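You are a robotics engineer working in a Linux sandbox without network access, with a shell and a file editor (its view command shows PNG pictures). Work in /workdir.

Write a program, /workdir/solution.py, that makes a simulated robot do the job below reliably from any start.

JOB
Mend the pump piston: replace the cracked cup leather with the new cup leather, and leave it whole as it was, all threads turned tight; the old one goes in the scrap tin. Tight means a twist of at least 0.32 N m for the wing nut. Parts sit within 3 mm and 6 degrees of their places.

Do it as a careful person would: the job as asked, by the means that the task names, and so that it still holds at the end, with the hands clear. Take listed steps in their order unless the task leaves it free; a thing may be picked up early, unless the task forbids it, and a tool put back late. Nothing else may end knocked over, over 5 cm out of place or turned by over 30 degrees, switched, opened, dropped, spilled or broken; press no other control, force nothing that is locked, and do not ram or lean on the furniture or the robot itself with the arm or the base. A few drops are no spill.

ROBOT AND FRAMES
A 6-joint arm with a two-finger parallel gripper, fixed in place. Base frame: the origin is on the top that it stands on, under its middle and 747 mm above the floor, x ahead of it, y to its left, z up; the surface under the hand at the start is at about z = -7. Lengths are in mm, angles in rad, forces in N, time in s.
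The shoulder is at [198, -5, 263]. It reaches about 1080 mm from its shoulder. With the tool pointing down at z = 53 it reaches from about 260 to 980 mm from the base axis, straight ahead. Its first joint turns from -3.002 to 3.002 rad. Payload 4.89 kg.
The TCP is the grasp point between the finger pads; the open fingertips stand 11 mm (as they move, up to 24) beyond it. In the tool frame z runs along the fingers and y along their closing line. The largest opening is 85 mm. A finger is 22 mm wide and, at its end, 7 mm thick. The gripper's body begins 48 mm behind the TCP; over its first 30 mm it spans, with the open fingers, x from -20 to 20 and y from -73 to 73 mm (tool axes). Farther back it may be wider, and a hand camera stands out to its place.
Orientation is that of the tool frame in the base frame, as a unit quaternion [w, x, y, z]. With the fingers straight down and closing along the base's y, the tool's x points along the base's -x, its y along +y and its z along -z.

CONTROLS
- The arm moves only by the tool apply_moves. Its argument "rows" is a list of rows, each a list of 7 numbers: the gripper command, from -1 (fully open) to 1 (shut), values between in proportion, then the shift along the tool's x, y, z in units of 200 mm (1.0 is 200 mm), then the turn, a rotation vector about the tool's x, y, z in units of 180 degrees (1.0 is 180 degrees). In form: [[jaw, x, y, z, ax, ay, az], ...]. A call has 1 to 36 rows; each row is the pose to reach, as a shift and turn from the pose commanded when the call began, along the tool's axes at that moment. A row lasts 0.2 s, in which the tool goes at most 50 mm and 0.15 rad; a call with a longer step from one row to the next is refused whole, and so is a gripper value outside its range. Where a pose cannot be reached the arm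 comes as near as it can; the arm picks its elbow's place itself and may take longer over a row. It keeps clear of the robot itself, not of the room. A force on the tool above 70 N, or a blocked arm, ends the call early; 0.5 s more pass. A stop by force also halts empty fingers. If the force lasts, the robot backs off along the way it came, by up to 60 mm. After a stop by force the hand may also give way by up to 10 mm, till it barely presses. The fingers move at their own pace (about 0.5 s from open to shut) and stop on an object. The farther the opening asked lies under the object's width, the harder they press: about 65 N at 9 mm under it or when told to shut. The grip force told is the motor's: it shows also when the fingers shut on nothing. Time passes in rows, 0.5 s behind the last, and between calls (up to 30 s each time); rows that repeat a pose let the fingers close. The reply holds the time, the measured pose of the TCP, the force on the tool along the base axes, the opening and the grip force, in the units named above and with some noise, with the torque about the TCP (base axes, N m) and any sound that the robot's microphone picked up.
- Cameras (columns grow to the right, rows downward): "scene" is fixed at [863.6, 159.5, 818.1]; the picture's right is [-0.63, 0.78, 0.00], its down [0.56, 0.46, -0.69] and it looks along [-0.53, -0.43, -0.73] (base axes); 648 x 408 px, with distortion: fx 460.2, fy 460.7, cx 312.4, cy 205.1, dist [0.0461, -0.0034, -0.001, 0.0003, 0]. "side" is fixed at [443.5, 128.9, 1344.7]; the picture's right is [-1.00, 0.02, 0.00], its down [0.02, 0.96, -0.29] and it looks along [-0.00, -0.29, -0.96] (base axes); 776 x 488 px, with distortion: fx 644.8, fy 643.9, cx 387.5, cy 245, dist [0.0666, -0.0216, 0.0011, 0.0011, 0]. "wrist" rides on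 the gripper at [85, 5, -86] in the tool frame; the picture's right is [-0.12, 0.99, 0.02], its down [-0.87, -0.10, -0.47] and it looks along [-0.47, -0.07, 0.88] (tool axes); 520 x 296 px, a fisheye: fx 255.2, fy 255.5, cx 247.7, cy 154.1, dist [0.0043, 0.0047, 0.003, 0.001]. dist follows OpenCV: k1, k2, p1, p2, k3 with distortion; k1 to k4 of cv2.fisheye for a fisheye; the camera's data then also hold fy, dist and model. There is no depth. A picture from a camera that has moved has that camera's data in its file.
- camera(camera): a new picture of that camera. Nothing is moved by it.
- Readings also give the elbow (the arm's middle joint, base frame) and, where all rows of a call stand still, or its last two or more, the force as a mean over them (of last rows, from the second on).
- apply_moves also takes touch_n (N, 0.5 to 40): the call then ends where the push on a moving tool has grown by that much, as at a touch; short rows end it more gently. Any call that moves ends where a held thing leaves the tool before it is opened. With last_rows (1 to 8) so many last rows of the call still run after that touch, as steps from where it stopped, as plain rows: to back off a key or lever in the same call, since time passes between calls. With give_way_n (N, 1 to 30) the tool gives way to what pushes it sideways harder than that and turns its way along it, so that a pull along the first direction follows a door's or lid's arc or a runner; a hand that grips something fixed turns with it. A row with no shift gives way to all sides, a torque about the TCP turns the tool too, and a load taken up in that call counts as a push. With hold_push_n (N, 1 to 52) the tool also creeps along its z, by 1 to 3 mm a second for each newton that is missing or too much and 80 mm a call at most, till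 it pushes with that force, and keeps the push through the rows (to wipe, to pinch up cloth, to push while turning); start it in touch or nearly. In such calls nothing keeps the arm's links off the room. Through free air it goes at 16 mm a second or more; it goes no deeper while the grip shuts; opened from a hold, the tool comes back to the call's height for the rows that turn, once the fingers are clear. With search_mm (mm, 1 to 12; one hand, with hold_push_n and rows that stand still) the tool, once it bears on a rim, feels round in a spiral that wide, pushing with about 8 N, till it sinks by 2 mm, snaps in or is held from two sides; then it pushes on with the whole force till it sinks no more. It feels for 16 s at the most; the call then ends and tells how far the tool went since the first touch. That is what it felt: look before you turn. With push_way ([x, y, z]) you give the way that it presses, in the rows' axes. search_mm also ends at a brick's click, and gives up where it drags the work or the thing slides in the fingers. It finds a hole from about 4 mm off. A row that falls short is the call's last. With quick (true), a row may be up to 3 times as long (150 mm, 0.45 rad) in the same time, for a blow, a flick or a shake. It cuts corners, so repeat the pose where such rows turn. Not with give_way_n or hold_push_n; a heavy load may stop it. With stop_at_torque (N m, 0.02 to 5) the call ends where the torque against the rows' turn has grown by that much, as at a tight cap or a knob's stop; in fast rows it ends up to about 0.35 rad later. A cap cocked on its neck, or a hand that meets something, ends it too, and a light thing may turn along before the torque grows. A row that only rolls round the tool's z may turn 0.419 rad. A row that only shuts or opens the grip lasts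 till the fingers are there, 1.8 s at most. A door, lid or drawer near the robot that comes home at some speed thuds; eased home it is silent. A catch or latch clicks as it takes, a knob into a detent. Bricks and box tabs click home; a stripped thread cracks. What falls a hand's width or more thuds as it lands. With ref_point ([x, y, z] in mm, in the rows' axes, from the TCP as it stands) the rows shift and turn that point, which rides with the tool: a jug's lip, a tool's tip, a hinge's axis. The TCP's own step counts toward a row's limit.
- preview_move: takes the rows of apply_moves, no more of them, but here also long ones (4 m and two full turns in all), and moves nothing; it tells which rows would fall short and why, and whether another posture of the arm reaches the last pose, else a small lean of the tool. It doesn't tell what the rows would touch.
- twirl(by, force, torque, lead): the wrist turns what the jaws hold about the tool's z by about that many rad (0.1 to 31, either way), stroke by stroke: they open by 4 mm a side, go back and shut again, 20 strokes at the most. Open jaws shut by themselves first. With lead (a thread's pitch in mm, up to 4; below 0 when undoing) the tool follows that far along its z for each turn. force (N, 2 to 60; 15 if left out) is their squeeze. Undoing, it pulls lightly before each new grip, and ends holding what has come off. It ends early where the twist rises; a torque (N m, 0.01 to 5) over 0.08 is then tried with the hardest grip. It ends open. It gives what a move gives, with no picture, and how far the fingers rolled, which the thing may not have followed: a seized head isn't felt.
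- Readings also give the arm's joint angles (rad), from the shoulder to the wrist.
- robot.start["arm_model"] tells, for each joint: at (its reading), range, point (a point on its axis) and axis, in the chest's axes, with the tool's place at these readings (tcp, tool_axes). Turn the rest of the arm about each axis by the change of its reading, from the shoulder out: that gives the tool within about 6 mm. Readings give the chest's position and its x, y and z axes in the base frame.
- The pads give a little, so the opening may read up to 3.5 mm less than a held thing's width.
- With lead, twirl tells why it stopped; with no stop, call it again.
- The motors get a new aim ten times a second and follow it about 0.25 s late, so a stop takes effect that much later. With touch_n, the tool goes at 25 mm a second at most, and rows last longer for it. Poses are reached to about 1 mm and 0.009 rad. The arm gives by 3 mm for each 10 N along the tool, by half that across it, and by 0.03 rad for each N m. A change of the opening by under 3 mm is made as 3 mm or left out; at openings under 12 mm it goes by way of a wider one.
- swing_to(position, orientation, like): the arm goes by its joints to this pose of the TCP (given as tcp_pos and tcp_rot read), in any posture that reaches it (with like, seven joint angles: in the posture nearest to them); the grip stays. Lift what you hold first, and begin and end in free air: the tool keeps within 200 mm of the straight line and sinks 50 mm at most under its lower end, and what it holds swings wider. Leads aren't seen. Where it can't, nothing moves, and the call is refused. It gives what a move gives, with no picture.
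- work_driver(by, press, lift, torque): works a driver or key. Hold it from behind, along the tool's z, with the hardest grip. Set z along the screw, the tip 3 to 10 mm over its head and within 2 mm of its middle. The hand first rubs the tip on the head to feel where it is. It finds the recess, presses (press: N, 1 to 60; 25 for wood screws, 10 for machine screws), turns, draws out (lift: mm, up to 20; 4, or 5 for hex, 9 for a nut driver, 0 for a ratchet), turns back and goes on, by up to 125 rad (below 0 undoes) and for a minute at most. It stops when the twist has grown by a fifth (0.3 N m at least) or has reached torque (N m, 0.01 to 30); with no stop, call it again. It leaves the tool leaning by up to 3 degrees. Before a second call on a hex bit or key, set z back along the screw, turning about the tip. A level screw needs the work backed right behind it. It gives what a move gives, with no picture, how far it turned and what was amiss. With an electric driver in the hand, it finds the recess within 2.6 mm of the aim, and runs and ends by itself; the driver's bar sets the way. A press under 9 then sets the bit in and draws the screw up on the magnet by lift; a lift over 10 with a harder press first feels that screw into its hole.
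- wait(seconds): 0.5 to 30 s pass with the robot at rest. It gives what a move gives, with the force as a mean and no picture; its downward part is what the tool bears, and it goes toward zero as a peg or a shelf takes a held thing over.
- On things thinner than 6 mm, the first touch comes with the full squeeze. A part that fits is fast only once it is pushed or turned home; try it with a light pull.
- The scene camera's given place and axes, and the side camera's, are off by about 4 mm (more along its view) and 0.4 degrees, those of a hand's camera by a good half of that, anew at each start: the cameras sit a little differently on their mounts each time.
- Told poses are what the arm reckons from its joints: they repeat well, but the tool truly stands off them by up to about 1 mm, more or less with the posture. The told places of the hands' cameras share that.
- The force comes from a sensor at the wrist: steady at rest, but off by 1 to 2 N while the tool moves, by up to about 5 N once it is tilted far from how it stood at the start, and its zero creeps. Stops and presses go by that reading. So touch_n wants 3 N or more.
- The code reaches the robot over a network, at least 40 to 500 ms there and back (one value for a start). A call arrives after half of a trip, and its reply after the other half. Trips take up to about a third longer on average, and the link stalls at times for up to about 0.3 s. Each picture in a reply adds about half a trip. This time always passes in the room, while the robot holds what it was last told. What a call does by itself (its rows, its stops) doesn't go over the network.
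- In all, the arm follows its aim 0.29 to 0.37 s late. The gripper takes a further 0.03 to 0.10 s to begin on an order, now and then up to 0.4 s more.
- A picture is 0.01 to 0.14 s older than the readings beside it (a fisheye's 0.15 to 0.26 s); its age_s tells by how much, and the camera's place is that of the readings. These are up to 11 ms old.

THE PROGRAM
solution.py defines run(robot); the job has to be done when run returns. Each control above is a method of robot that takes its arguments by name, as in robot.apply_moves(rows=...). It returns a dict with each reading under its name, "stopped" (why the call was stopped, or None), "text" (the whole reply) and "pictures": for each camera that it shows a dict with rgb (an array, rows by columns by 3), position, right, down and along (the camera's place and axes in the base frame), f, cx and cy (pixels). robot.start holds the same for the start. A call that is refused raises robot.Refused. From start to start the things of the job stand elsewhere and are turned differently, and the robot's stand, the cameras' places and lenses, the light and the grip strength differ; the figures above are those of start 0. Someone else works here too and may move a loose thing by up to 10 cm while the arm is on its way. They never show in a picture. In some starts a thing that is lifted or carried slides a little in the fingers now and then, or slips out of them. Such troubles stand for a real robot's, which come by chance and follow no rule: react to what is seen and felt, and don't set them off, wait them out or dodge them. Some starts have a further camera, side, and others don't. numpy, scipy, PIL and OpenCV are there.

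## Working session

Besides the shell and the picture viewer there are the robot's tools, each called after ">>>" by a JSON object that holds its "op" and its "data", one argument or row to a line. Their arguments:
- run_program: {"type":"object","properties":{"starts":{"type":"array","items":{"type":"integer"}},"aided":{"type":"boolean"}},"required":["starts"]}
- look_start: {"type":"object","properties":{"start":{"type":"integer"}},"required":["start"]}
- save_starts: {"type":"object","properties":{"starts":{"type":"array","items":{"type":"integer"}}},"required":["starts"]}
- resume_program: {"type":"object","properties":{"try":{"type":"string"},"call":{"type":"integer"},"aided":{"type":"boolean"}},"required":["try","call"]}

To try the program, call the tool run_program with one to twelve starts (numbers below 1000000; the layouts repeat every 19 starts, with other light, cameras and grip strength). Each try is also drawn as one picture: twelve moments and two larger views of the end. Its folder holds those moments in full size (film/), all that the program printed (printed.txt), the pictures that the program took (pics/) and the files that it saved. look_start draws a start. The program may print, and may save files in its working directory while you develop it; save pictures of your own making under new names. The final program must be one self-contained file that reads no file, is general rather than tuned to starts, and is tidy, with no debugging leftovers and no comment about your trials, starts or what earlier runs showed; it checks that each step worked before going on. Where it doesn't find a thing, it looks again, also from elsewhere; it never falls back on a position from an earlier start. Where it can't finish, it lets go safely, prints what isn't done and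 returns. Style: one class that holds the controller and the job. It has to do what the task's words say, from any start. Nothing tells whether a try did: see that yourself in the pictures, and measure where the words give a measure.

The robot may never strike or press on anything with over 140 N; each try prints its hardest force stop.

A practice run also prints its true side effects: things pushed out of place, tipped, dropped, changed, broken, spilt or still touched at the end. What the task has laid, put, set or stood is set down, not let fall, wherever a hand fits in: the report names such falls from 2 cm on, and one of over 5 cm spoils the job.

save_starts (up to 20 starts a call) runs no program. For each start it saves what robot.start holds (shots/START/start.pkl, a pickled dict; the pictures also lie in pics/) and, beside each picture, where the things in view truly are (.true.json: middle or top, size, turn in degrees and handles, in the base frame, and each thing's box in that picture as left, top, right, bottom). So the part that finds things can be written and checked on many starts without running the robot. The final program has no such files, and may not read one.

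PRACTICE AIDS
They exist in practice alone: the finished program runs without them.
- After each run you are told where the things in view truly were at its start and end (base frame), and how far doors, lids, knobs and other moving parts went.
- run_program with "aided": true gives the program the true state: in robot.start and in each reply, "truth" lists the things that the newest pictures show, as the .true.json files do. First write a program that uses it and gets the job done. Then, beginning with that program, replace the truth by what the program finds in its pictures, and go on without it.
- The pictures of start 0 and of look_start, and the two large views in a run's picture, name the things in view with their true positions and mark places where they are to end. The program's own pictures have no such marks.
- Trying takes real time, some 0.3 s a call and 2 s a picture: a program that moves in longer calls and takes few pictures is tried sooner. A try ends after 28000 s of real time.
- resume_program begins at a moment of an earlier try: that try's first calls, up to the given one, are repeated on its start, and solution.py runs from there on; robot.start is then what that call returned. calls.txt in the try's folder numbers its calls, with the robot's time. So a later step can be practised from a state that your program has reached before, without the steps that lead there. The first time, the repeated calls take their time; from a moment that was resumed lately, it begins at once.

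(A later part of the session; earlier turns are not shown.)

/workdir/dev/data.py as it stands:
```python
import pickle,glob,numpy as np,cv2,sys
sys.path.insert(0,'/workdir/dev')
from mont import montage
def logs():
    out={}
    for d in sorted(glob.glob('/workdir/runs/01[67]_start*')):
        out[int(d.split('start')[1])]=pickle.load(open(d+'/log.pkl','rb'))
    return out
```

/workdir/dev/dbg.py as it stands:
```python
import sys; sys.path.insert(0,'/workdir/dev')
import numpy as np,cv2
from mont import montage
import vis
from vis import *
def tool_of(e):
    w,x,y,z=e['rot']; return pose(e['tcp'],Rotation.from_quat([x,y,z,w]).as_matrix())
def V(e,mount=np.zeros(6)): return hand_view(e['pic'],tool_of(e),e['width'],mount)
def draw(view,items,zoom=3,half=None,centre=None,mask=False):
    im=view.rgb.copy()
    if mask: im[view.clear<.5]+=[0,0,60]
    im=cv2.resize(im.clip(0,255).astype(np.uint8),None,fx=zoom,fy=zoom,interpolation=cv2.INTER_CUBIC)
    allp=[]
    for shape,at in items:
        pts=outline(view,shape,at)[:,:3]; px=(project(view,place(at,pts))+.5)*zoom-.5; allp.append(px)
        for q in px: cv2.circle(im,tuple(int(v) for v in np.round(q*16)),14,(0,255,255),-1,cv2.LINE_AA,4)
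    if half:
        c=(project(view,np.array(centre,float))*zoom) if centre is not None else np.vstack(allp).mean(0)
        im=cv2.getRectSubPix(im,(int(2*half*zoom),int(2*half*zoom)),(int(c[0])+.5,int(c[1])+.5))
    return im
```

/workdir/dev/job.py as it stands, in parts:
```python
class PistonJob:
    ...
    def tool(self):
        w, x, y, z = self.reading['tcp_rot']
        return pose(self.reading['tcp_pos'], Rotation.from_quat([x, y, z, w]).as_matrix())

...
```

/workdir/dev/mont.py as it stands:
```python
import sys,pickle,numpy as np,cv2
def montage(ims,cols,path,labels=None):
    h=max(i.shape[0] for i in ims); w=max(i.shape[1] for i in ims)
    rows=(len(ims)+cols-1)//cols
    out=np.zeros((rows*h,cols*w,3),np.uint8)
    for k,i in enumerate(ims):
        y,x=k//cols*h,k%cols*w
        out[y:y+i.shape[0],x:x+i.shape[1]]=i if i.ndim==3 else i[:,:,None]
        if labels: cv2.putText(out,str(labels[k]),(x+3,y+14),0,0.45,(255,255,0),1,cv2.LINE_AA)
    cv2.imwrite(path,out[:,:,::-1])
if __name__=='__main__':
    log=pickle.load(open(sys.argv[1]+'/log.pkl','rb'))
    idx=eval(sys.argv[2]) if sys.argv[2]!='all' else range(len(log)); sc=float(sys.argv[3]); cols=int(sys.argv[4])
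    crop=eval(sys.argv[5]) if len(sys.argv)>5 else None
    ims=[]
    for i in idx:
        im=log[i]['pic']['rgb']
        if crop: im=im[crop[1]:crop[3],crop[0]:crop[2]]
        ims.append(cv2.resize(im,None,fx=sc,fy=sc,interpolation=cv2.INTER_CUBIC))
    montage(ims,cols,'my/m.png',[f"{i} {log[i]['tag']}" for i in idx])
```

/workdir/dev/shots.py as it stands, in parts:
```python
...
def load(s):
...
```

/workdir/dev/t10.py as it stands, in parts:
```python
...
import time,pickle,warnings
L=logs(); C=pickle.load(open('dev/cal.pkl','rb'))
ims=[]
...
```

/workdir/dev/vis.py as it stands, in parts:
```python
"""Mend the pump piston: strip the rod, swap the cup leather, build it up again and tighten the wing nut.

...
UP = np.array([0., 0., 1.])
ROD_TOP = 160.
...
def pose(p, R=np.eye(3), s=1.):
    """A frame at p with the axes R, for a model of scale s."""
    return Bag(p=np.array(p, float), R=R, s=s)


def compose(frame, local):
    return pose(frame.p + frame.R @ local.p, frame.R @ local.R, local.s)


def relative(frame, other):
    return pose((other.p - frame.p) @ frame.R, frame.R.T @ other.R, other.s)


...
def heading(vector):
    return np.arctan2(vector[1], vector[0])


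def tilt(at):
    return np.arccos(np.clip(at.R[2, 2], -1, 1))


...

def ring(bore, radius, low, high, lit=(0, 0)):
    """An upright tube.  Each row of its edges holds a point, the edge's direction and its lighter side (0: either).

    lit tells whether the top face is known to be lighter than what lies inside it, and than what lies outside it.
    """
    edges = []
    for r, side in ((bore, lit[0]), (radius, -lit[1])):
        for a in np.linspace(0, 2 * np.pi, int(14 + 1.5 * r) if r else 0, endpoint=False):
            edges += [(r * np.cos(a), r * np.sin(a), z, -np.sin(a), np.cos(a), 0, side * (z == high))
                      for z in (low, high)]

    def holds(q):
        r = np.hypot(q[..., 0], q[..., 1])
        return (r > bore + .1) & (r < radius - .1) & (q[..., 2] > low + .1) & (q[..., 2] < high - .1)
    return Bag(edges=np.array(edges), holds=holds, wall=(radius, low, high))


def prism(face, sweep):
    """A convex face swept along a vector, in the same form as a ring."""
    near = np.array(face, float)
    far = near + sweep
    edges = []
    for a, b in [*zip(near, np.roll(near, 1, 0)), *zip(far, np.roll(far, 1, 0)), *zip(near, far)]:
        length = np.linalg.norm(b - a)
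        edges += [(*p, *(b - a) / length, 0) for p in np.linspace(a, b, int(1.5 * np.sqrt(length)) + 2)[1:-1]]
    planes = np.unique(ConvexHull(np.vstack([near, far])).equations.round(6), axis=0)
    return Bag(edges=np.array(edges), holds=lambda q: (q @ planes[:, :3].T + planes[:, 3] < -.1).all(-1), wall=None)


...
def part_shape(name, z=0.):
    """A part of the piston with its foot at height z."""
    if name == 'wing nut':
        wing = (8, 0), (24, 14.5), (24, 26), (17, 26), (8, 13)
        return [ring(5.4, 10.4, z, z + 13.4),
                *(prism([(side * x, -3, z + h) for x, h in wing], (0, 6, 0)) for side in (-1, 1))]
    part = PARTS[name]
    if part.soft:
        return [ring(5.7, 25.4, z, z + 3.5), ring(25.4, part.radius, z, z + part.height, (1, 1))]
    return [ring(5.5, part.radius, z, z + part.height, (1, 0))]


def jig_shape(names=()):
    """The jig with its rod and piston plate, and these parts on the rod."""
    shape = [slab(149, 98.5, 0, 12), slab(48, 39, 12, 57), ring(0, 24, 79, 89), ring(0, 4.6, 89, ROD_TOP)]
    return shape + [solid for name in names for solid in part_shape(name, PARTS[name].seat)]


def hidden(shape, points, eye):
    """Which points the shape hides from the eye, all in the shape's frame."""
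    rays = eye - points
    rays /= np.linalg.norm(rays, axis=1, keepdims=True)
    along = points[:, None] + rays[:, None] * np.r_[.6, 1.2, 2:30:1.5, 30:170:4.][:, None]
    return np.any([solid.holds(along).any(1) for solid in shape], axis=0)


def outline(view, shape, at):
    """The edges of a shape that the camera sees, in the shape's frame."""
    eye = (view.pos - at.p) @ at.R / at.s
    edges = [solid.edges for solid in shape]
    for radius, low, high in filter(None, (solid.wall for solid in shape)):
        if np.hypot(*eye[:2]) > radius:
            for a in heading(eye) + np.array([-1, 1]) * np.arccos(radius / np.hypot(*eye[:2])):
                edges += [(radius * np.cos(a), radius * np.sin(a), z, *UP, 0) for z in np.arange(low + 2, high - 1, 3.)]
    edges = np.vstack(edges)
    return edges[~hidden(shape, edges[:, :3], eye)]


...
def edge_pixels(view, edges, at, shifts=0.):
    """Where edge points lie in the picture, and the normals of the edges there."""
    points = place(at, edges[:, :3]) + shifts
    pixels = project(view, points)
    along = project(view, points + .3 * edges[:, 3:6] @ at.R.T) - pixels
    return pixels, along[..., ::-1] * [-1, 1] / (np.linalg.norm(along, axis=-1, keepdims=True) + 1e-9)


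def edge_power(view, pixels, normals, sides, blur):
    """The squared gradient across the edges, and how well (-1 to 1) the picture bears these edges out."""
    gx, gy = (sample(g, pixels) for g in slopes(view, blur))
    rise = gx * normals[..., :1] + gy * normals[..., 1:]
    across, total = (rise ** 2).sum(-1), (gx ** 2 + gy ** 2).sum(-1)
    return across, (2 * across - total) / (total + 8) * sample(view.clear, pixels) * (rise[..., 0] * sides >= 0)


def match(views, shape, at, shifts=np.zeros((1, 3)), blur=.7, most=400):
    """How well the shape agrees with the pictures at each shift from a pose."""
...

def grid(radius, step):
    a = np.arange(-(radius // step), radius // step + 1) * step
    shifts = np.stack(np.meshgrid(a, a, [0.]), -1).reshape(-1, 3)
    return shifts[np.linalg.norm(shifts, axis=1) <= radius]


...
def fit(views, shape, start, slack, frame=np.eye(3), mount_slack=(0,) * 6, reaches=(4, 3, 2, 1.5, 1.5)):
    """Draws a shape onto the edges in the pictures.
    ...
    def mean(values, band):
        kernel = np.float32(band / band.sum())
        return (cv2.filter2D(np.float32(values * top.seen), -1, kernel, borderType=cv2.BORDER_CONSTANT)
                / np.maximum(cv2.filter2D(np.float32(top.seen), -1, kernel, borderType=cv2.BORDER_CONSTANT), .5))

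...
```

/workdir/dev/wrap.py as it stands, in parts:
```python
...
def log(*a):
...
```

```bash
cd /workdir; grep -v "^   " runs/018_start76/trace.txt | grep "^#" | cut -c1-200; sed -n '/#.*felt/,/STEP valve/p' runs/018_start76/trace.txt | cut -c1-150 | awk 'NR<20 || NR>38'
```

```text
#10 jig 0.33 <[515.6 -308.9 -7.67] y140.7 t0.0 s0.964 sc0.49>
#18 measured <[516.1 -308.8 -6.79] y140.7 t0.0 s0.963 sc0.50> [-1.62 -0.54 0.00 -0.00 -0.00 0.00] 0.52 | piston jig [516 -309] z-7 y141 t0
#18 tin <[286.1 -254.8 15.2] y160.0 t0.0 sc0.73> | scrap tin [289 -255] z-7 y163 t0
#18 STEP wing nut park | wing nut [516 -309] z136 y141 t0
#22 see jig wing nut True <[516.3 -308.8 -6.79] y140.9 t0.0 s0.963 sc0.45> 0.61 0.45 [0.22 -0.06 0.00] | wing nut [516 -309] z136 y141 t0 | piston jig [516 -309] z-7 y141 t0
#26 felt True 0.40 | piston jig [516 -309] z-7 y141 t0 | wing nut [516 -309] z136 y141 t0
#32 closed wing nut <[0.25 0.00 30.7] y-89.9 t179.9 s0.963> | wing nut [517 -309] z136 y141 t0
#62 pull 4.89 175.5 | wing nut [516 -309] z145 y15 t0
#66 pull 4.76 176.3 | wing nut [516 -309] z145 y-165 t0
#70 pull 0.32 177.0 | wing nut [516 -309] z147 y15 t0
#73 held wing nut <[0.38 0.01 30.3] y-90.7 t179.6 s0.963> 0.85 [0.14 0.01 -0.45] | wing nut [517 -134] z37 y-75 t0
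#74 set down wing nut True 0.26 | wing nut [517 -134] z-7 y-75 t0
#76 STEP valve cage park | valve cage [516 -309] z108 y141 t0
#80 see jig valve cage True <[515.9 -308.6 -6.39] y141.1 t0.0 s0.963 sc0.49> 0.49 0.38 [-0.44 0.27 0.00] | valve cage [516 -309] z108 y141 t0 | piston jig [516 -309] z-7 y141 t0
#84 closed valve cage <[0.37 0.00 30.7] y-67.6 t179.8 s0.963> | valve cage [516 -309] z108 y141 t0
#87 held valve cage <[-0.01 -0.40 31.5] y-67.6 t179.8 s0.963> 0.73 [-0.38 -0.40 0.81] | valve cage [622 -170] z38 y171 t0
#88 set down valve cage True -0.38 | valve cage [622 -170] z-7 y171 t0
#90 STEP spreader park | spreader [516 -309] z82 y141 t0
#94 see jig spreader True <[515.8 -308.6 -6.39] y141.3 t0.0 s0.963 sc0.52> 0.52 0.33 [-0.08 0.01 0.00] | spreader [516 -309] z82 y141 t0 | piston jig [516 -309] z-7 y141 t0
#98 closed spreader <[0.01 0.00 37.3] y52.3 t179.7 s0.963> | spreader [516 -309] z82 y141 t0
#101 held spreader <[-0.98 -0.02 38.5] y52.3 t179.7 s0.963> 0.95 [-0.99 -0.02 1.20] | spreader [417 -164] z38 y141 t0
#102 set down spreader True -1.03 | spreader [416 -164] z-6 y141 t0
#104 STEP old leather scrap | old leather [516 -309] z79 y141 t0
#108 see jig old leather False <[516.2 -308.5 -6.39] y141.0 t0.0 s0.963 sc0.39> 0.39 0.39 [0.45 0.03 0.00] | old leather [516 -309] z79 y141 t0 | piston jig [516 -309] z-7 y141 t0
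#112 see part old leather <[686.7 -249.4 2.90] y-45.2 t1.5 s0.963 sc0.70> | old leather [516 -309] z79 y141 t0
#115 closed old leather <[-0.73 0.00 27.2] y-76.3 t179.8 s0.963> | old leather [516 -309] z79 y141 t0
#118 held old leather <[-0.86 -0.00 27.4] y-76.3 t179.9 s0.963> 0.33 [-0.13 -0.00 0.20] | old leather [516 -309] z79 y141 t0
#118 tin <[288.1 -256.8 15.6] y160.0 t0.0 sc0.72> | scrap tin [289 -255] z-7 y163 t0
#120 held old leather <[-1.23 0.25 27.7] y-76.3 t179.6 s0.963> 0.43 [-0.37 0.25 0.33] | old leather [516 -309] z79 y141 t0
#121 set down old leather True -1.03 | old leather [516 -309] z79 y141 t0
#125 tin after <[286.1 -258.8 15.6] y160.0 t0.0 sc0.66> | scrap tin [289 -256] z-7 y163 t0
#125 STEP new leather put_on | new leather [288 -256] z-3 y0 t0
#129 see part new leather <[692.2 -247.8 5.53] y-133.3 t17.9 s0.963 sc0.11> | new leather [288 -256] z-3 y0 t0
#142 see part new leather <[616.6 -174.0 3.47] y44.5 t18.3 s0.963 sc0.18> | new leather [288 -256] z-3 y0 t0
#26 felt True 0.40 | piston jig [516 -309] z-7 y141 t0 | wing nut [516 -309] z136 y141 t0
   27 t44 feel_height r2 p[516.4 -309.0 200.8] y-39.3 j-0.16 F[-0.10 -0.20 -0.60] T[0.05 -0.02 0.00] w25.3 g0  
   28 t46 travel r7 p[516.6 -309.0 200.8] y-129.3 j1.42 F[0.14 -0.33 -0.66] T[0.05 0.00 -0.02] w25.3 g0  
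   29 t47 unscrew r3 p[516.5 -309.0 200.8] y-129.2 j1.41 F[0.12 -0.30 -0.69] T[0.04 0.01 -0.02] w25.3 g0  
   30 t49 travel r4 p[516.6 -309.2 189.0] y-129.2 j1.41 F[-0.50 -0.10 0.10] T[0.03 -0.07 0.01] w64.0 g0  
   31 t51 grip r2 p[516.8 -309.4 167.3] y-129.2 j1.42 F[-0.10 -0.60 -0.20] T[0.08 -0.03 0.01] w64.0 g0  
   32 t52 close r3 p[516.7 -309.3 167.6] y-129.2 j1.42 F[-0.53 -0.07 1.01] T[0.13 0.02 -0.02] w46.4 g60  
#32 closed wing nut <[0.25 0.00 30.7] y-89.9 t179.9 s0.963> | wing nut [517 -309] z136 y141 t0
   33 t54 unscrew r3 p[516.8 -309.4 167.6] y-129.2 j1.42 F[-5.20 5.00 26.8] T[0.24 0.16 0.02] w46.4 g61  
   34 t55 unscrew r3 p[516.9 -309.5 167.6] y-120.8 j1.27 F[-5.90 5.50 26.7] T[0.21 0.12 -0.04] w46.4 g61  
   35 t57 unscrew r3 p[516.9 -309.5 167.7] y-112.2 j1.12 F[-5.70 5.50 26.7] T[0.19 0.14 -0.05] w46.4 g61  
   36 t58 unscrew r3 p[517.0 -309.6 167.7] y-103.6 j0.97 F[-5.50 5.70 26.8] T[0.19 0.15 -0.03] w46.4 g60  
   37 t59 unscrew r3 p[517.0 -309.6 167.7] y-94.9 j0.82 F[-2.90 3.30 26.1] T[0.24 0.15 -0.05] w46.4 g61  
   38 t61 unscrew r3 p[517.1 -309.6 167.7] y-86.6 j0.67 F[-2.80 3.20 26.3] T[0.25 0.14 -0.03] w46.4 g61  
   39 t62 unscrew r3 p[517.1 -309.6 167.8] y-77.9 j0.52 F[-2.40 3.50 26.0] T[0.21 0.19 -0.03] w46.4 g61  
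   40 t64 unscrew r9 p[517.3 -309.2 168.5] y83.0 j-2.29 F[-5.90 5.60 27.2] T[0.18 0.15 -0.05] w46.4 g61  
   41 t66 unscrew r2 p[517.2 -309.2 168.6] y-256.5 j-2.65 F[2.50 -2.30 1.90] T[0.16 0.06 -0.04] w46.4 g61  
   42 t69 unscrew r11 p[516.8 -308.8 168.4] y-76.6 j0.50 F[-0.20 -0.01 0.18] T[0.07 0.01 -0.04] w46.4 g61  
   43 t72 unscrew r9 p[516.7 -309.7 168.9] y-256.5 j-2.65 F[2.80 -1.60 -0.30] T[-0.15 0.15 -0.04] w46.4 g61  
#62 pull 4.89 175.5 | wing nut [516 -309] z145 y15 t0
   63 t132 unscrew r1 p[516.2 -308.5 175.0] y-256.8 j-2.64 F[-0.40 0.00 -0.40] T[0.07 0.01 -0.02] w46.4 g61  
   64 t136 unscrew r11 p[516.2 -308.5 175.0] y-76.6 j0.50 F[-0.37 -0.11 0.11] T[0.02 -0.05 -0.04] w46.4 g61  
   65 t139 unscrew r9 p[516.2 -309.0 175.9] y-256.6 j-2.65 F[0.00 -0.40 0.10] T[0.04 -0.04 -0.04] w46.4 g61  
   66 t140 nut_holds r4 p[516.2 -309.0 175.9] y-256.5 j-2.65 F[0.43 -0.90 -5.45] T[0.02 -0.06 -0.01] w46.4 g61  
#66 pull 4.76 176.3 | wing nut [516 -309] z145 y-165 t0
   67 t141 unscrew r1 p[516.2 -309.0 175.9] y-256.5 j-2.65 F[-0.60 0.10 -0.30] T[0.06 0.00 -0.01] w46.4 g61  
   68 t145 unscrew r11 p[516.3 -309.1 176.2] y-76.8 j0.50 F[-0.08 0.01 0.10] T[-0.06 0.08 -0.03] w46.4 g61  
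   69 t147 unscrew r9 p[516.4 -308.7 176.3] y-256.5 j-2.65 F[0.00 -0.20 -0.20] T[0.07 0.01 -0.01] w46.4 g60  
   70 t149 nut_holds r4 p[516.5 -308.6 178.0] y-256.6 j-2.65 F[0.03 -0.38 -1.01] T[0.06 0.02 -0.02] w46.4 g61  
#70 pull 0.32 177.0 | wing nut [516 -309] z147 y15 t0
   71 t150 clear_rod r1 p[516.5 -308.5 187.0] y-256.6 j-2.65 F[-0.10 -0.50 -0.70] T[0.08 -0.04 -0.02] w46.4 g61  
   72 t154 travel r18 p[517.1 -133.8 67.7] y13.6 j-0.81 F[0.20 -0.20 -0.50] T[0.04 0.02 0.01] w46.4 g61  
#73 held wing nut <[0.38 0.01 30.3] y-90.7 t179.6 s0.963> 0.85 [0.14 0.01 -0.45] | wing nut [517 -134] z37 y-75 t0
   74 t157 set_down r3 p[517.4 -134.3 23.9] y13.6 j-0.81 F[0.60 -0.60 0.70] T[0.08 0.04 0.01] w46.4 g61 stopped in row 3: the force on the tool change
#74 set down wing nut True 0.26 | wing nut [517 -134] z-7 y-75 t0
   75 t159 release r2 p[517.4 -134.3 23.8] y13.6 j-0.81 F[0.43 -0.34 -0.18] T[0.05 0.06 0.01] w60.8 g0  
   76 t160 rise r4 p[517.2 -133.7 83.7] y13.6 j-0.81 F[-0.27 -0.19 -0.22] T[0.03 -0.01 -0.02] w60.8 g0  
#76 STEP valve cage park | valve cage [516 -309] z108 y141 t0
```

View /workdir/runs/018_start76/film.png

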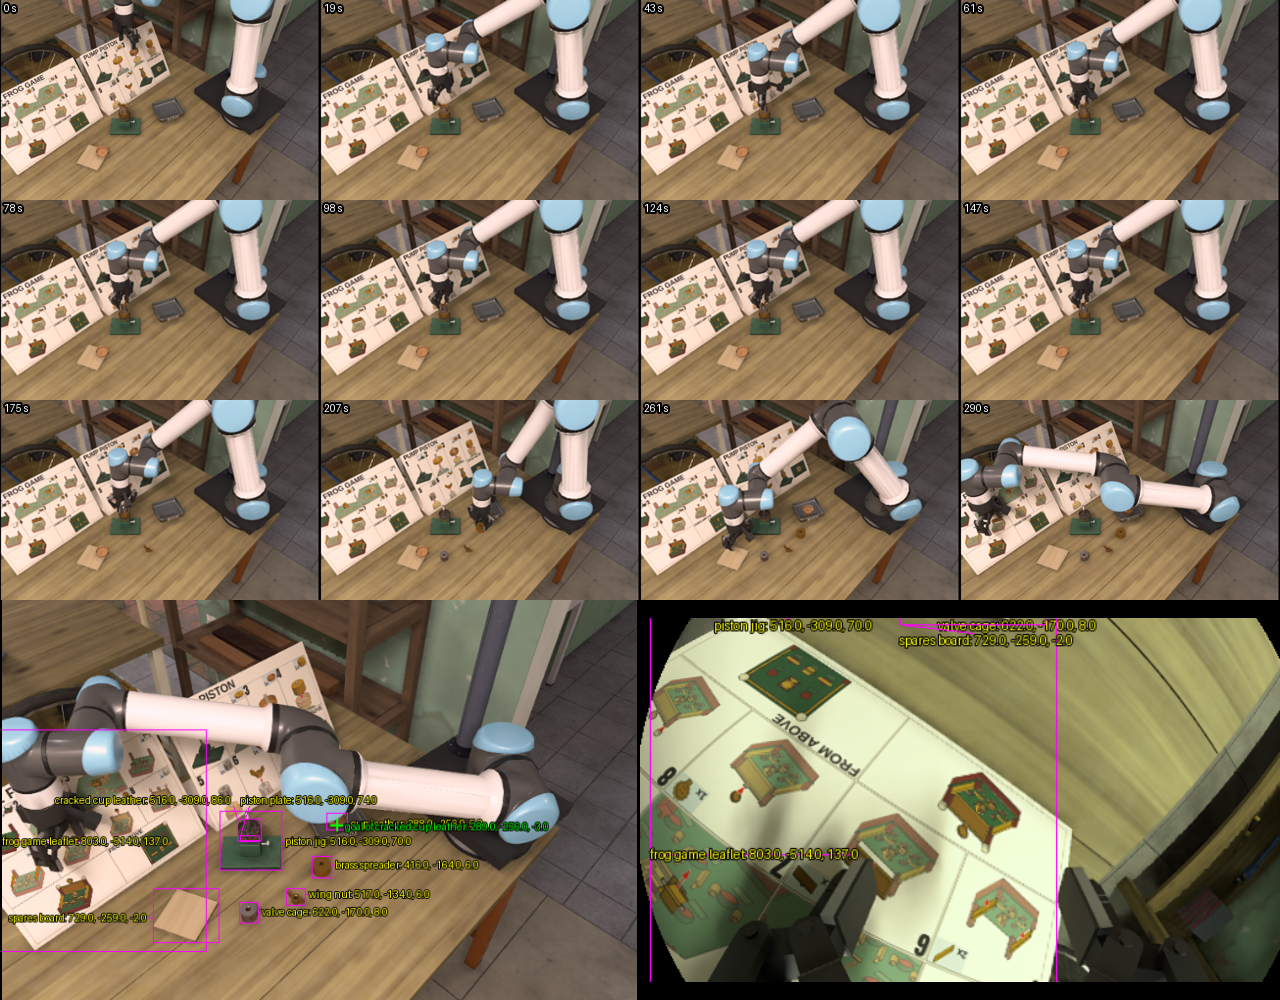

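```bash
cd /workdir && cat >> dev/dbg.py <<'E'
import pickle,glob
def run_log(name):
    return pickle.load(open(glob.glob(f'/workdir/runs/*{name}/log.pkl')[-1],'rb'))
def W(e): return V(e,e['mount'])
E
cat > dev/t11.py <<'E'
from dbg import *
ims=[]
for r in ('018_start76','018_start77'):
    l=run_log(r)
    es=[e for e in l if 'see_jig' in e['by']]
    for e in es[2:8]:
        ims.append(draw(W(e),[(jig_shape(e['stack']),e['jig'])],3.5,44,e['jig'].p+[0,0,125]))
    for e in [e for e in l if 'see_held' in e['by']][:4]:
        v=W(e); ims.append(draw(v,[(part_shape(e['held'].name),compose(v.tool,e['held'].at))],2.5,62))
montage(ims,5,'my/m.png')
E
python3 dev/t11.py;  grep "^#" runs/018_start77/trace.txt | cut -c1-150 | head -36; sed -n '/closed wing/,+9p' runs/018_start77/trace.txt | cut -c1-150
```

```text
#10 jig 0.19 <[413.2 -192.2 -6.94] y110.7 t0.0 s0.955 sc0.53>
#18 measured <[413.4 -192.2 -4.51] y110.6 t0.0 s0.952 sc0.56> [-1.76 -1.64 0.00 -0.01 0.00 0.00] 0.59 | piston jig [414 -192] z-9 y-69 t0
#18 tin <[643.4 -306.2 17.5] y110.0 t0.0 sc0.81> | scrap tin [643 -302] z-9 y-70 t0
#18 STEP wing nut park | wing nut [414 -192] z134 y-69 t0
#22 see jig wing nut True <[413.5 -192.1 -4.51] y110.6 t0.0 s0.952 sc0.48> 0.56 0.48 [0.04 0.11 0.00] | wing nut [414 -192] z134 y-69 t0 | piston jig 
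#26 felt True -3.08 | piston jig [414 -192] z-9 y-69 t0 | wing nut [414 -192] z134 y-69 t0
#32 closed wing nut <[0.34 0.00 30.7] y-89.9 t179.8 s0.952> | wing nut [414 -192] z134 y-69 t0
#60 pull 7.69 171.5 | wing nut [414 -192] z142 y14 t0
#64 pull 6.03 172.3 | wing nut [413 -192] z142 y-166 t0
#68 pull 5.95 173.0 | wing nut [413 -192] z143 y14 t0
#72 pull 0.35 173.8 | wing nut [414 -192] z145 y-166 t0
#75 held wing nut <[0.64 0.03 30.3] y-89.9 t179.4 s0.952> 0.60 [0.30 0.03 -0.35] | wing nut [424 -367] z38 y74 t0
#76 set down wing nut True -1.03 | wing nut [424 -367] z-9 y74 t0
#78 STEP valve cage park | valve cage [413 -192] z105 y-69 t0
#82 see jig valve cage True <[413.0 -192.2 -7.59] y110.4 t0.0 s0.952 sc0.51> 0.51 0.40 [-0.46 -0.18 0.00] | valve cage [413 -192] z105 y-69 t0 | pisto
#86 closed valve cage <[0.15 0.00 30.6] y-36.4 t179.9 s0.952> | valve cage [413 -192] z105 y-69 t0
#89 held valve cage <[0.48 -0.02 30.7] y-36.4 t179.9 s0.952> 0.75 [0.33 -0.02 0.09] | valve cage [574 -122] z37 y-39 t0
#90 set down valve cage True -1.03 | valve cage [574 -122] z-9 y-39 t0
#92 STEP spreader park | spreader [413 -192] z80 y-69 t0
#96 see jig spreader True <[413.0 -192.1 -7.59] y110.3 t0.0 s0.952 sc0.55> 0.55 0.38 [-0.04 0.18 0.00] | spreader [413 -192] z80 y-69 t0 | piston jig 
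#100 closed spreader <[0.01 0.00 37.7] y83.6 t179.8 s0.952> | spreader [413 -191] z80 y-69 t0
#103 held spreader <[-0.76 -0.00 38.9] y83.6 t179.4 s0.952> 0.70 [-0.76 -0.00 1.26] | spreader [328 -347] z37 y-99 t0
#104 set down spreader True -2.31 | spreader [328 -347] z-9 y-99 t0
#106 STEP old leather scrap | old leather [413 -192] z76 y-69 t0
#110 see jig old leather False <[412.7 -192.0 -7.59] y110.5 t0.0 s0.952 sc0.40> 0.40 0.40 [-0.30 0.08 0.00] | old leather [413 -192] z76 y-69 t0 | pis
#114 see part old leather <[329.3 122.7 0.73] y-0.1 t2.3 s0.952 sc0.76> | old leather [413 -192] z76 y-69 t0
#117 closed old leather <[-0.11 0.00 26.5] y-121.0 t179.7 s0.952> | old leather [413 -192] z76 y-69 t0
#120 held old leather <[-0.39 -0.30 26.3] y-121.0 t179.7 s0.952> 0.37 [-0.28 -0.30 -0.13] | old leather [413 -192] z76 y-69 t0
#120 tin <[645.4 -304.2 14.4] y110.0 t0.0 sc0.81> | scrap tin [643 -302] z-9 y-70 t0
#122 held old leather <[-0.42 -0.61 26.8] y-121.0 t179.9 s0.952> 0.49 [-0.03 -0.31 0.41] | old leather [413 -192] z76 y-69 t0
#123 set down old leather True -2.31 | old leather [413 -192] z76 y-69 t0
#127 tin after <[643.4 -302.2 14.4] y110.0 t0.0 sc0.76> | scrap tin [643 -302] z-9 y-70 t0
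#127 STEP new leather put_on | new leather [645 -304] z-5 y96 t0
#131 see part new leather <[332.2 122.3 0.20] y135.7 t12.1 s0.952 sc0.12> | new leather [645 -304] z-5 y96 t0
#144 see part new leather <[333.1 47.8 5.76] y0.0 t178.3 s0.952 sc0.11> | new leather [645 -304] z-5 y96 t0
#148 see part new leather <[369.4 91.0 5.75] y0.1 t175.5 s0.952 sc0.11> | new leather [645 -304] z-5 y96 t0
#32 closed wing nut <[0.34 0.00 30.7] y-89.9 t179.8 s0.952> | wing nut [414 -192] z134 y-69 t0
   33 t66 unscrew r3 p[413.3 -192.5 164.1] y-159.5 j1.94 F[-6.30 6.50 31.0] T[0.16 0.13 0.02] w46.1 g91  
   34 t68 unscrew r3 p[413.4 -192.6 164.1] y-151.2 j1.80 F[-6.30 6.60 31.0] T[0.14 0.10 -0.04] w46.1 g91  
   35 t70 unscrew r3 p[413.4 -192.6 164.1] y-142.7 j1.65 F[-6.40 6.40 31.3] T[0.16 0.10 -0.05] w46.1 g91  
   36 t72 unscrew r3 p[413.5 -192.7 164.2] y-133.8 j1.50 F[-6.10 6.70 31.3] T[0.11 0.13 -0.03] w46.1 g91  
   37 t73 unscrew r3 p[413.6 -192.8 164.2] y-125.5 j1.35 F[-6.50 6.80 31.2] T[0.11 0.06 -0.01] w46.1 g90  
   38 t75 unscrew r3 p[413.6 -192.8 164.2] y-116.7 j1.20 F[-6.30 6.70 31.2] T[0.13 0.08 -0.03] w46.1 g91  
   39 t76 unscrew r3 p[413.7 -192.9 164.3] y-108.1 j1.05 F[-6.10 7.10 31.2] T[0.08 0.10 -0.04] w46.1 g91  
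   40 t80 unscrew r9 p[413.8 -192.5 165.2] y61.3 j-1.91 F[-6.90 6.90 30.7] T[0.14 0.08 -0.05] w46.1 g91  
   41 t81 unscrew r3 p[413.6 -192.5 165.4] y-256.2 j-2.65 F[-1.50 1.50 2.70] T[-0.05 -0.03 -0.02] w46.1 g91  
```

View /workdir/my/m.png

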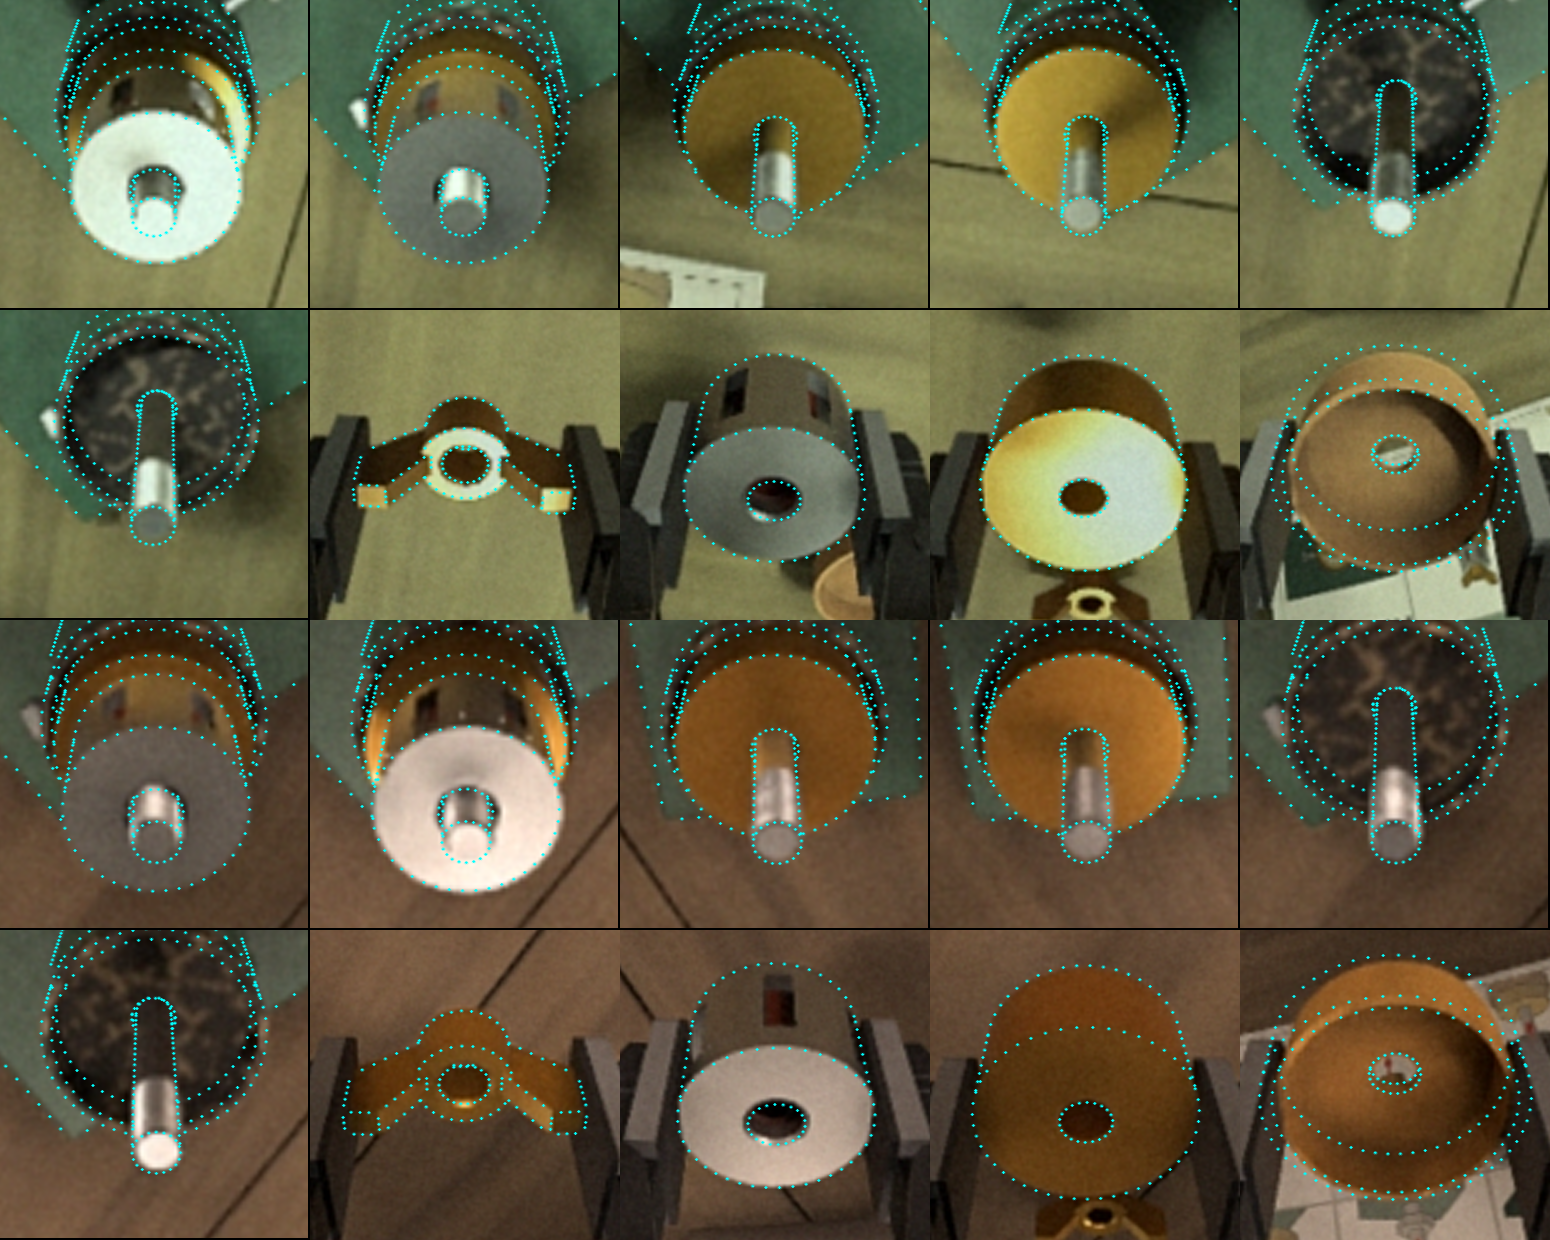

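```bash
cd /workdir && python3 - <<'E'
s=open('dev/vis.py').read()
s=s.replace("ring(25.4, part.radius, z, z + part.height, (1, 1))]","ring(25.4, part.radius, z, z + part.height, [name == 'new leather'] * 2)]")
s=s.replace("    return [ring(5.5, part.radius, z, z + part.height, (1, 0))]","    bore, height = (5.4, 25.) if name == 'spreader' else (6.6, 30.)\n    return [ring(bore, part.radius, z, z + height, (1, 0))]")
s=s.replace("ring(0, 4.6, 89, ROD_TOP)]","ring(0, 4.5, 89, ROD_TOP)]")
s=s.replace('''def grid(radius, step):''','''def evidence(views, shape, at):
    """Grows with each edge of the shape that the pictures show, and falls with each that they lack."""
    return sum((match([view], shape, at)[0] - .2) * len(outline(view, shape, at)) for view in views)


def grid(radius, step):''')
open('dev/vis.py','w').write(s)
E
cat > dev/t12.py <<'E'
from dbg import *
# squash + presence tests
ims=[]
for r in ('018_start76','018_start77'):
    l=run_log(r)
    es=[e for e in l if 'see_jig' in e['by']]
    for k in range(0,8,2):
        vs=[W(e) for e in es[k:k+2]]; e=es[k]; st=e['stack']
        print(st[-1],round(evidence(vs,jig_shape(st),e['jig'])),round(evidence(vs,jig_shape(st[:-1]),e['jig'])), match(vs,[ring(0,24,88.9,89)],e['jig']))
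    for e in [e for e in l if 'see_held' in e['by'] and 'leather' in e['held'].name]:
        v=W(e); at=compose(v.tool,pose(e['held'].at.p,np.diag([-1,1,-1.]),e['held'].at.s)); s0=at.s; res=[]
        for kx in (1,1.02,1.04,1.06):
            for dw in (-1,0,1,2):
                at.s=s0*np.array([kx,(e['width']+dw)/56/s0,1])
                f=fit([v],part_shape('new leather'),at,[1.5,.5,1,.01,.03,0,0],v.tool.R); res.append((round(f.score,2),kx,dw,relative(v.tool,f).p.round(1),f))
        res.sort(key=lambda r:-r[0]); print(e['width'],[r[:4] for r in res[:3]])
        ims.append(draw(v,[(part_shape('new leather'),res[0][-1])],4,55))
montage(ims,4,'my/m.png')
E
python3 dev/t12.py
```

```text
wing nut 405 252 [0.1668691]
valve cage 303 178 [0.2095974]
spreader 297 174 [0.14662641]
old leather 181 115 [0.11398062]
46.4 [(np.float64(0.47), 1, -1, array([-1. , -0.2, 27.2])), (np.float64(0.46), 1, 0, array([-0.9,  0. , 27.2])), (np.float64(0.45), 1, 1, array([-1.3,  0. , 27.6]))]
46.4 [(np.float64(0.63), 1, 0, array([-1.1, -0.5, 27.8])), (np.float64(0.62), 1, -1, array([-0.7, -0.4, 27.3])), (np.float64(0.62), 1, 1, array([-1.1, -0. , 27.6]))]
wing nut 420 280 [0.16127134]
valve cage 321 192 [0.23813226]
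spreader 303 182 [0.1282268]
old leather 175 122 [0.01297567]
46.8 [(np.float64(0.47), 1, 0, array([-0.6,  0.1, 26.6])), (np.float64(0.46), 1, -1, array([-0.1,  0.1, 26.1])), (np.float64(0.44), 1.02, -1, array([-0.2,  0.1, 26.4]))]
46.8 [(np.float64(0.67), 1, 0, array([-0.4, -0.2, 26.6])), (np.float64(0.67), 1, 1, array([-1. , -0.2, 27.2])), (np.float64(0.65), 1, -1, array([-0.2, -0. , 26.3]))]
```

View /workdir/my/m.png

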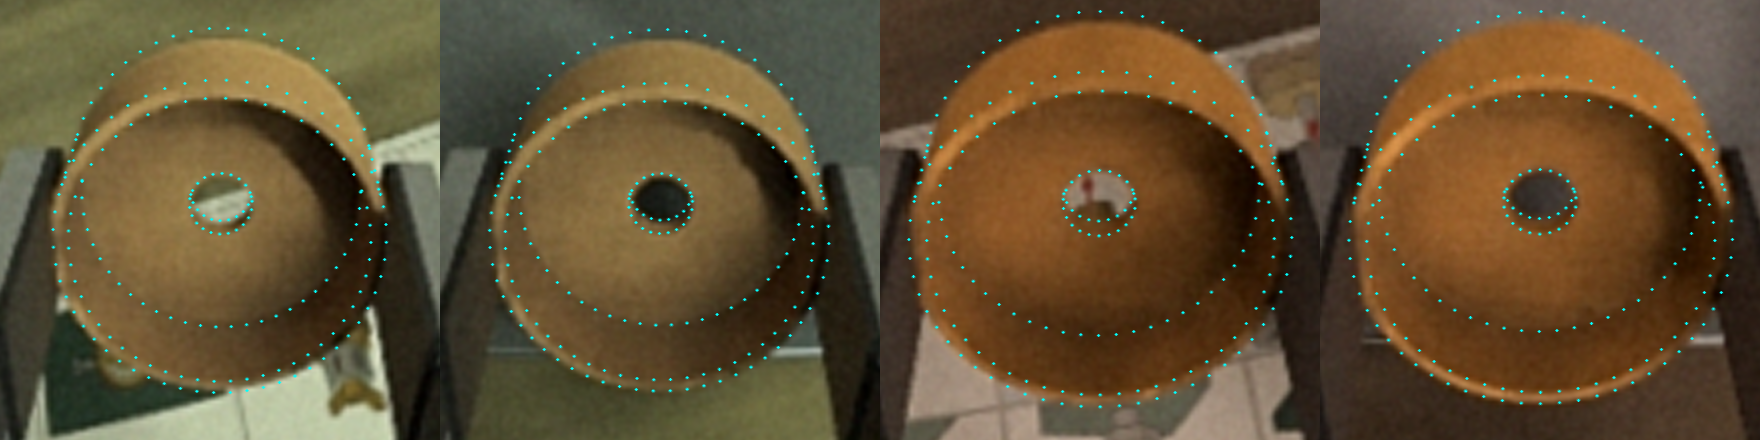

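```bash
cd /workdir && python3 - <<'E'
s=open('dev/vis.py').read()
a=s.index('def ring('); b=s.index('def prism(')
s=s[:a]+'''def ring(bore, radius, low, high, lit=(0, 0), taper=0.):
    """An upright tube.  Each row of its edges holds a point, the edge's direction and its lighter side (0: either).

    lit tells whether the top face is known to be lighter than what lies inside it, and than what lies outside it.
    taper is how much both radii shrink for each mm down from the top.
    """
    def at_height(r, z):
        return r - taper * (high - z)

    def edge(r, a, z, way, side=0):
        return (at_height(r, z) * np.cos(a), at_height(r, z) * np.sin(a), z, *way, side)

    def holds(q):
        r, z = np.hypot(q[..., 0], q[..., 1]), q[..., 2]
        return (r > at_height(bore, z) + .1) & (r < at_height(radius, z) - .1) & (z > low + .1) & (z < high - .1)

    def flanks(eye):
        spread = np.arccos(min(1., radius / np.hypot(*eye[:2])))
        return [edge(radius, heading(eye) + way * spread, z, UP)
                for way in (-1, 1) for z in np.arange(low + 2, high - 1, 3.) if spread]

    edges = [edge(r, a, z, (-np.sin(a), np.cos(a), 0), side * (z == high))
             for r, side in ((bore, lit[0]), (radius, -lit[1])) if r
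             for a in np.linspace(0, 2 * np.pi, int(14 + 1.5 * r), endpoint=False) for z in (low, high)]
    return Bag(edges=np.array(edges), holds=holds, flanks=flanks)


'''+s[b:]
s=s.replace("    return Bag(edges=np.array(edges), holds=lambda q: (q @ planes[:, :3].T + planes[:, 3] < -.1).all(-1), wall=None)","    return Bag(edges=np.array(edges), holds=lambda q: (q @ planes[:, :3].T + planes[:, 3] < -.1).all(-1),\n               flanks=lambda eye: [])")
a=s.index("    edges = [solid.edges for solid in shape]"); b=s.index("    return edges[~hidden(")
s=s[:a]+"    edges = np.vstack([solid.edges for solid in shape] + [edge for solid in shape for edge in solid.flanks(eye)])\n"+s[b:]
open('dev/vis.py','w').write(s)
E
cat > dev/t6.py <<'E'
from dbg import *
from data import logs
import time,pickle
L=logs(); C=pickle.load(open('dev/cal.pkl','rb'))
P=dict(b=5.7,ri=25.6,ro=27.8,fl=3.5,h=16,tp=2)
def mk(P):
    g=Bag(**P); return [ring(g.b,g.ro-g.tp*.8-1,0,g.fl),ring(g.ri,g.ro,0,g.h,(1,1),g.tp/16)]
def power(F,shape):
    tot=0;n=0
    for vs,f in F:
        for v in vs[-1:]:
            e=outline(v,shape,f); px,nn=edge_pixels(v,e,f)
            a,ag=edge_power(v,px[None],nn[None],e[:,6],.7); tot+=((np.log(a*(ag!=0)+8)-np.log(30))).mean(); n+=1
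    return tot/n
for it in range(4):
  shape=mk(P);ims=[];F=[];E=[]
  for s,l in L.items():
    t=l[-1]['truth']['cup leather']; c=C[s]
    if t['tilt']: continue
    vs=[V(e,c.mount) for e in l[11:13]]
    at=pose([*t['centre'][:2],t['centre'][2]-7.7],s=c.s+.006)
    f=fit(vs,shape,at,[3,3,.2,0,0,0,0]); g=fit(vs,shape,f,[3,3,3,.1,.1,0,0])
    E.append([*(g.p-at.p),np.degrees(tilt(g)),f.score,g.score]); F.append((vs,f))
  for r in ('018_start76','018_start77'):
    for e in [e for e in run_log(r) if 'see_held' in e['by'] and 'leather' in e['held'].name]:
        v=W(e); at=compose(v.tool,pose(e['held'].at.p,np.diag([-1,1,-1.]),e['held'].at.s)); at.s=at.s*np.array([1,e['width']/56/at.s,1])
        f=fit([v],shape,at,[1.5,.5,1,0,0,0,0],v.tool.R); F+=[([v],f)]*3
        if it==3: print(relative(v.tool,f).p,f.score)
  E=np.array(E); print(E.mean(0).round(2),E.std(0).round(2))
  for k in P:
        ds=np.array([-2,-1,0,1,2])*(.3/(1+it/2))
        sc=[power(F,mk({**P,k:P[k]+d})) for d in ds]
        P[k]=round(float(P[k]+ds[np.argmax(sc)]),2)
  print(P)
E
python3 dev/t6.py
```

```text
[0.12 0.34 1.03 1.34 0.79 0.81] [0.76 0.94 0.85 0.94 0.06 0.05]
{'b': 5.4, 'ri': 25.6, 'ro': 28.1, 'fl': 3.8, 'h': 16.3, 'tp': 1.7}
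[0.29 0.12 0.08 0.74 0.81 0.82] [0.6  0.77 0.7  0.48 0.06 0.06]
{'b': 5.6, 'ri': 25.8, 'ro': 28.1, 'fl': 4.0, 'h': 16.3, 'tp': 1.5}
[ 0.32  0.07 -0.23  0.5   0.81  0.81] [0.51 0.7  0.56 0.33 0.06 0.06]
{'b': 5.45, 'ri': 25.8, 'ro': 28.1, 'fl': 4.0, 'h': 16.45, 'tp': 1.5}
[-0.77267941 -0.08893163 27.51465791] 0.5924975569308688
[-0.95661209 -0.22264919 27.93423244] 0.7395800581567735
[ 0.36256181  0.13694985 26.23136025] 0.5633883653714692
[ 0.07917264  0.04857985 26.66839779] 0.8061709138883683
[ 0.36  0.05 -0.4   0.54  0.81  0.81] [0.51 0.71 0.58 0.33 0.06 0.06]
{'b': 5.57, 'ri': 25.8, 'ro': 28.1, 'fl': 4.0, 'h': 16.45, 'tp': 1.5}
```

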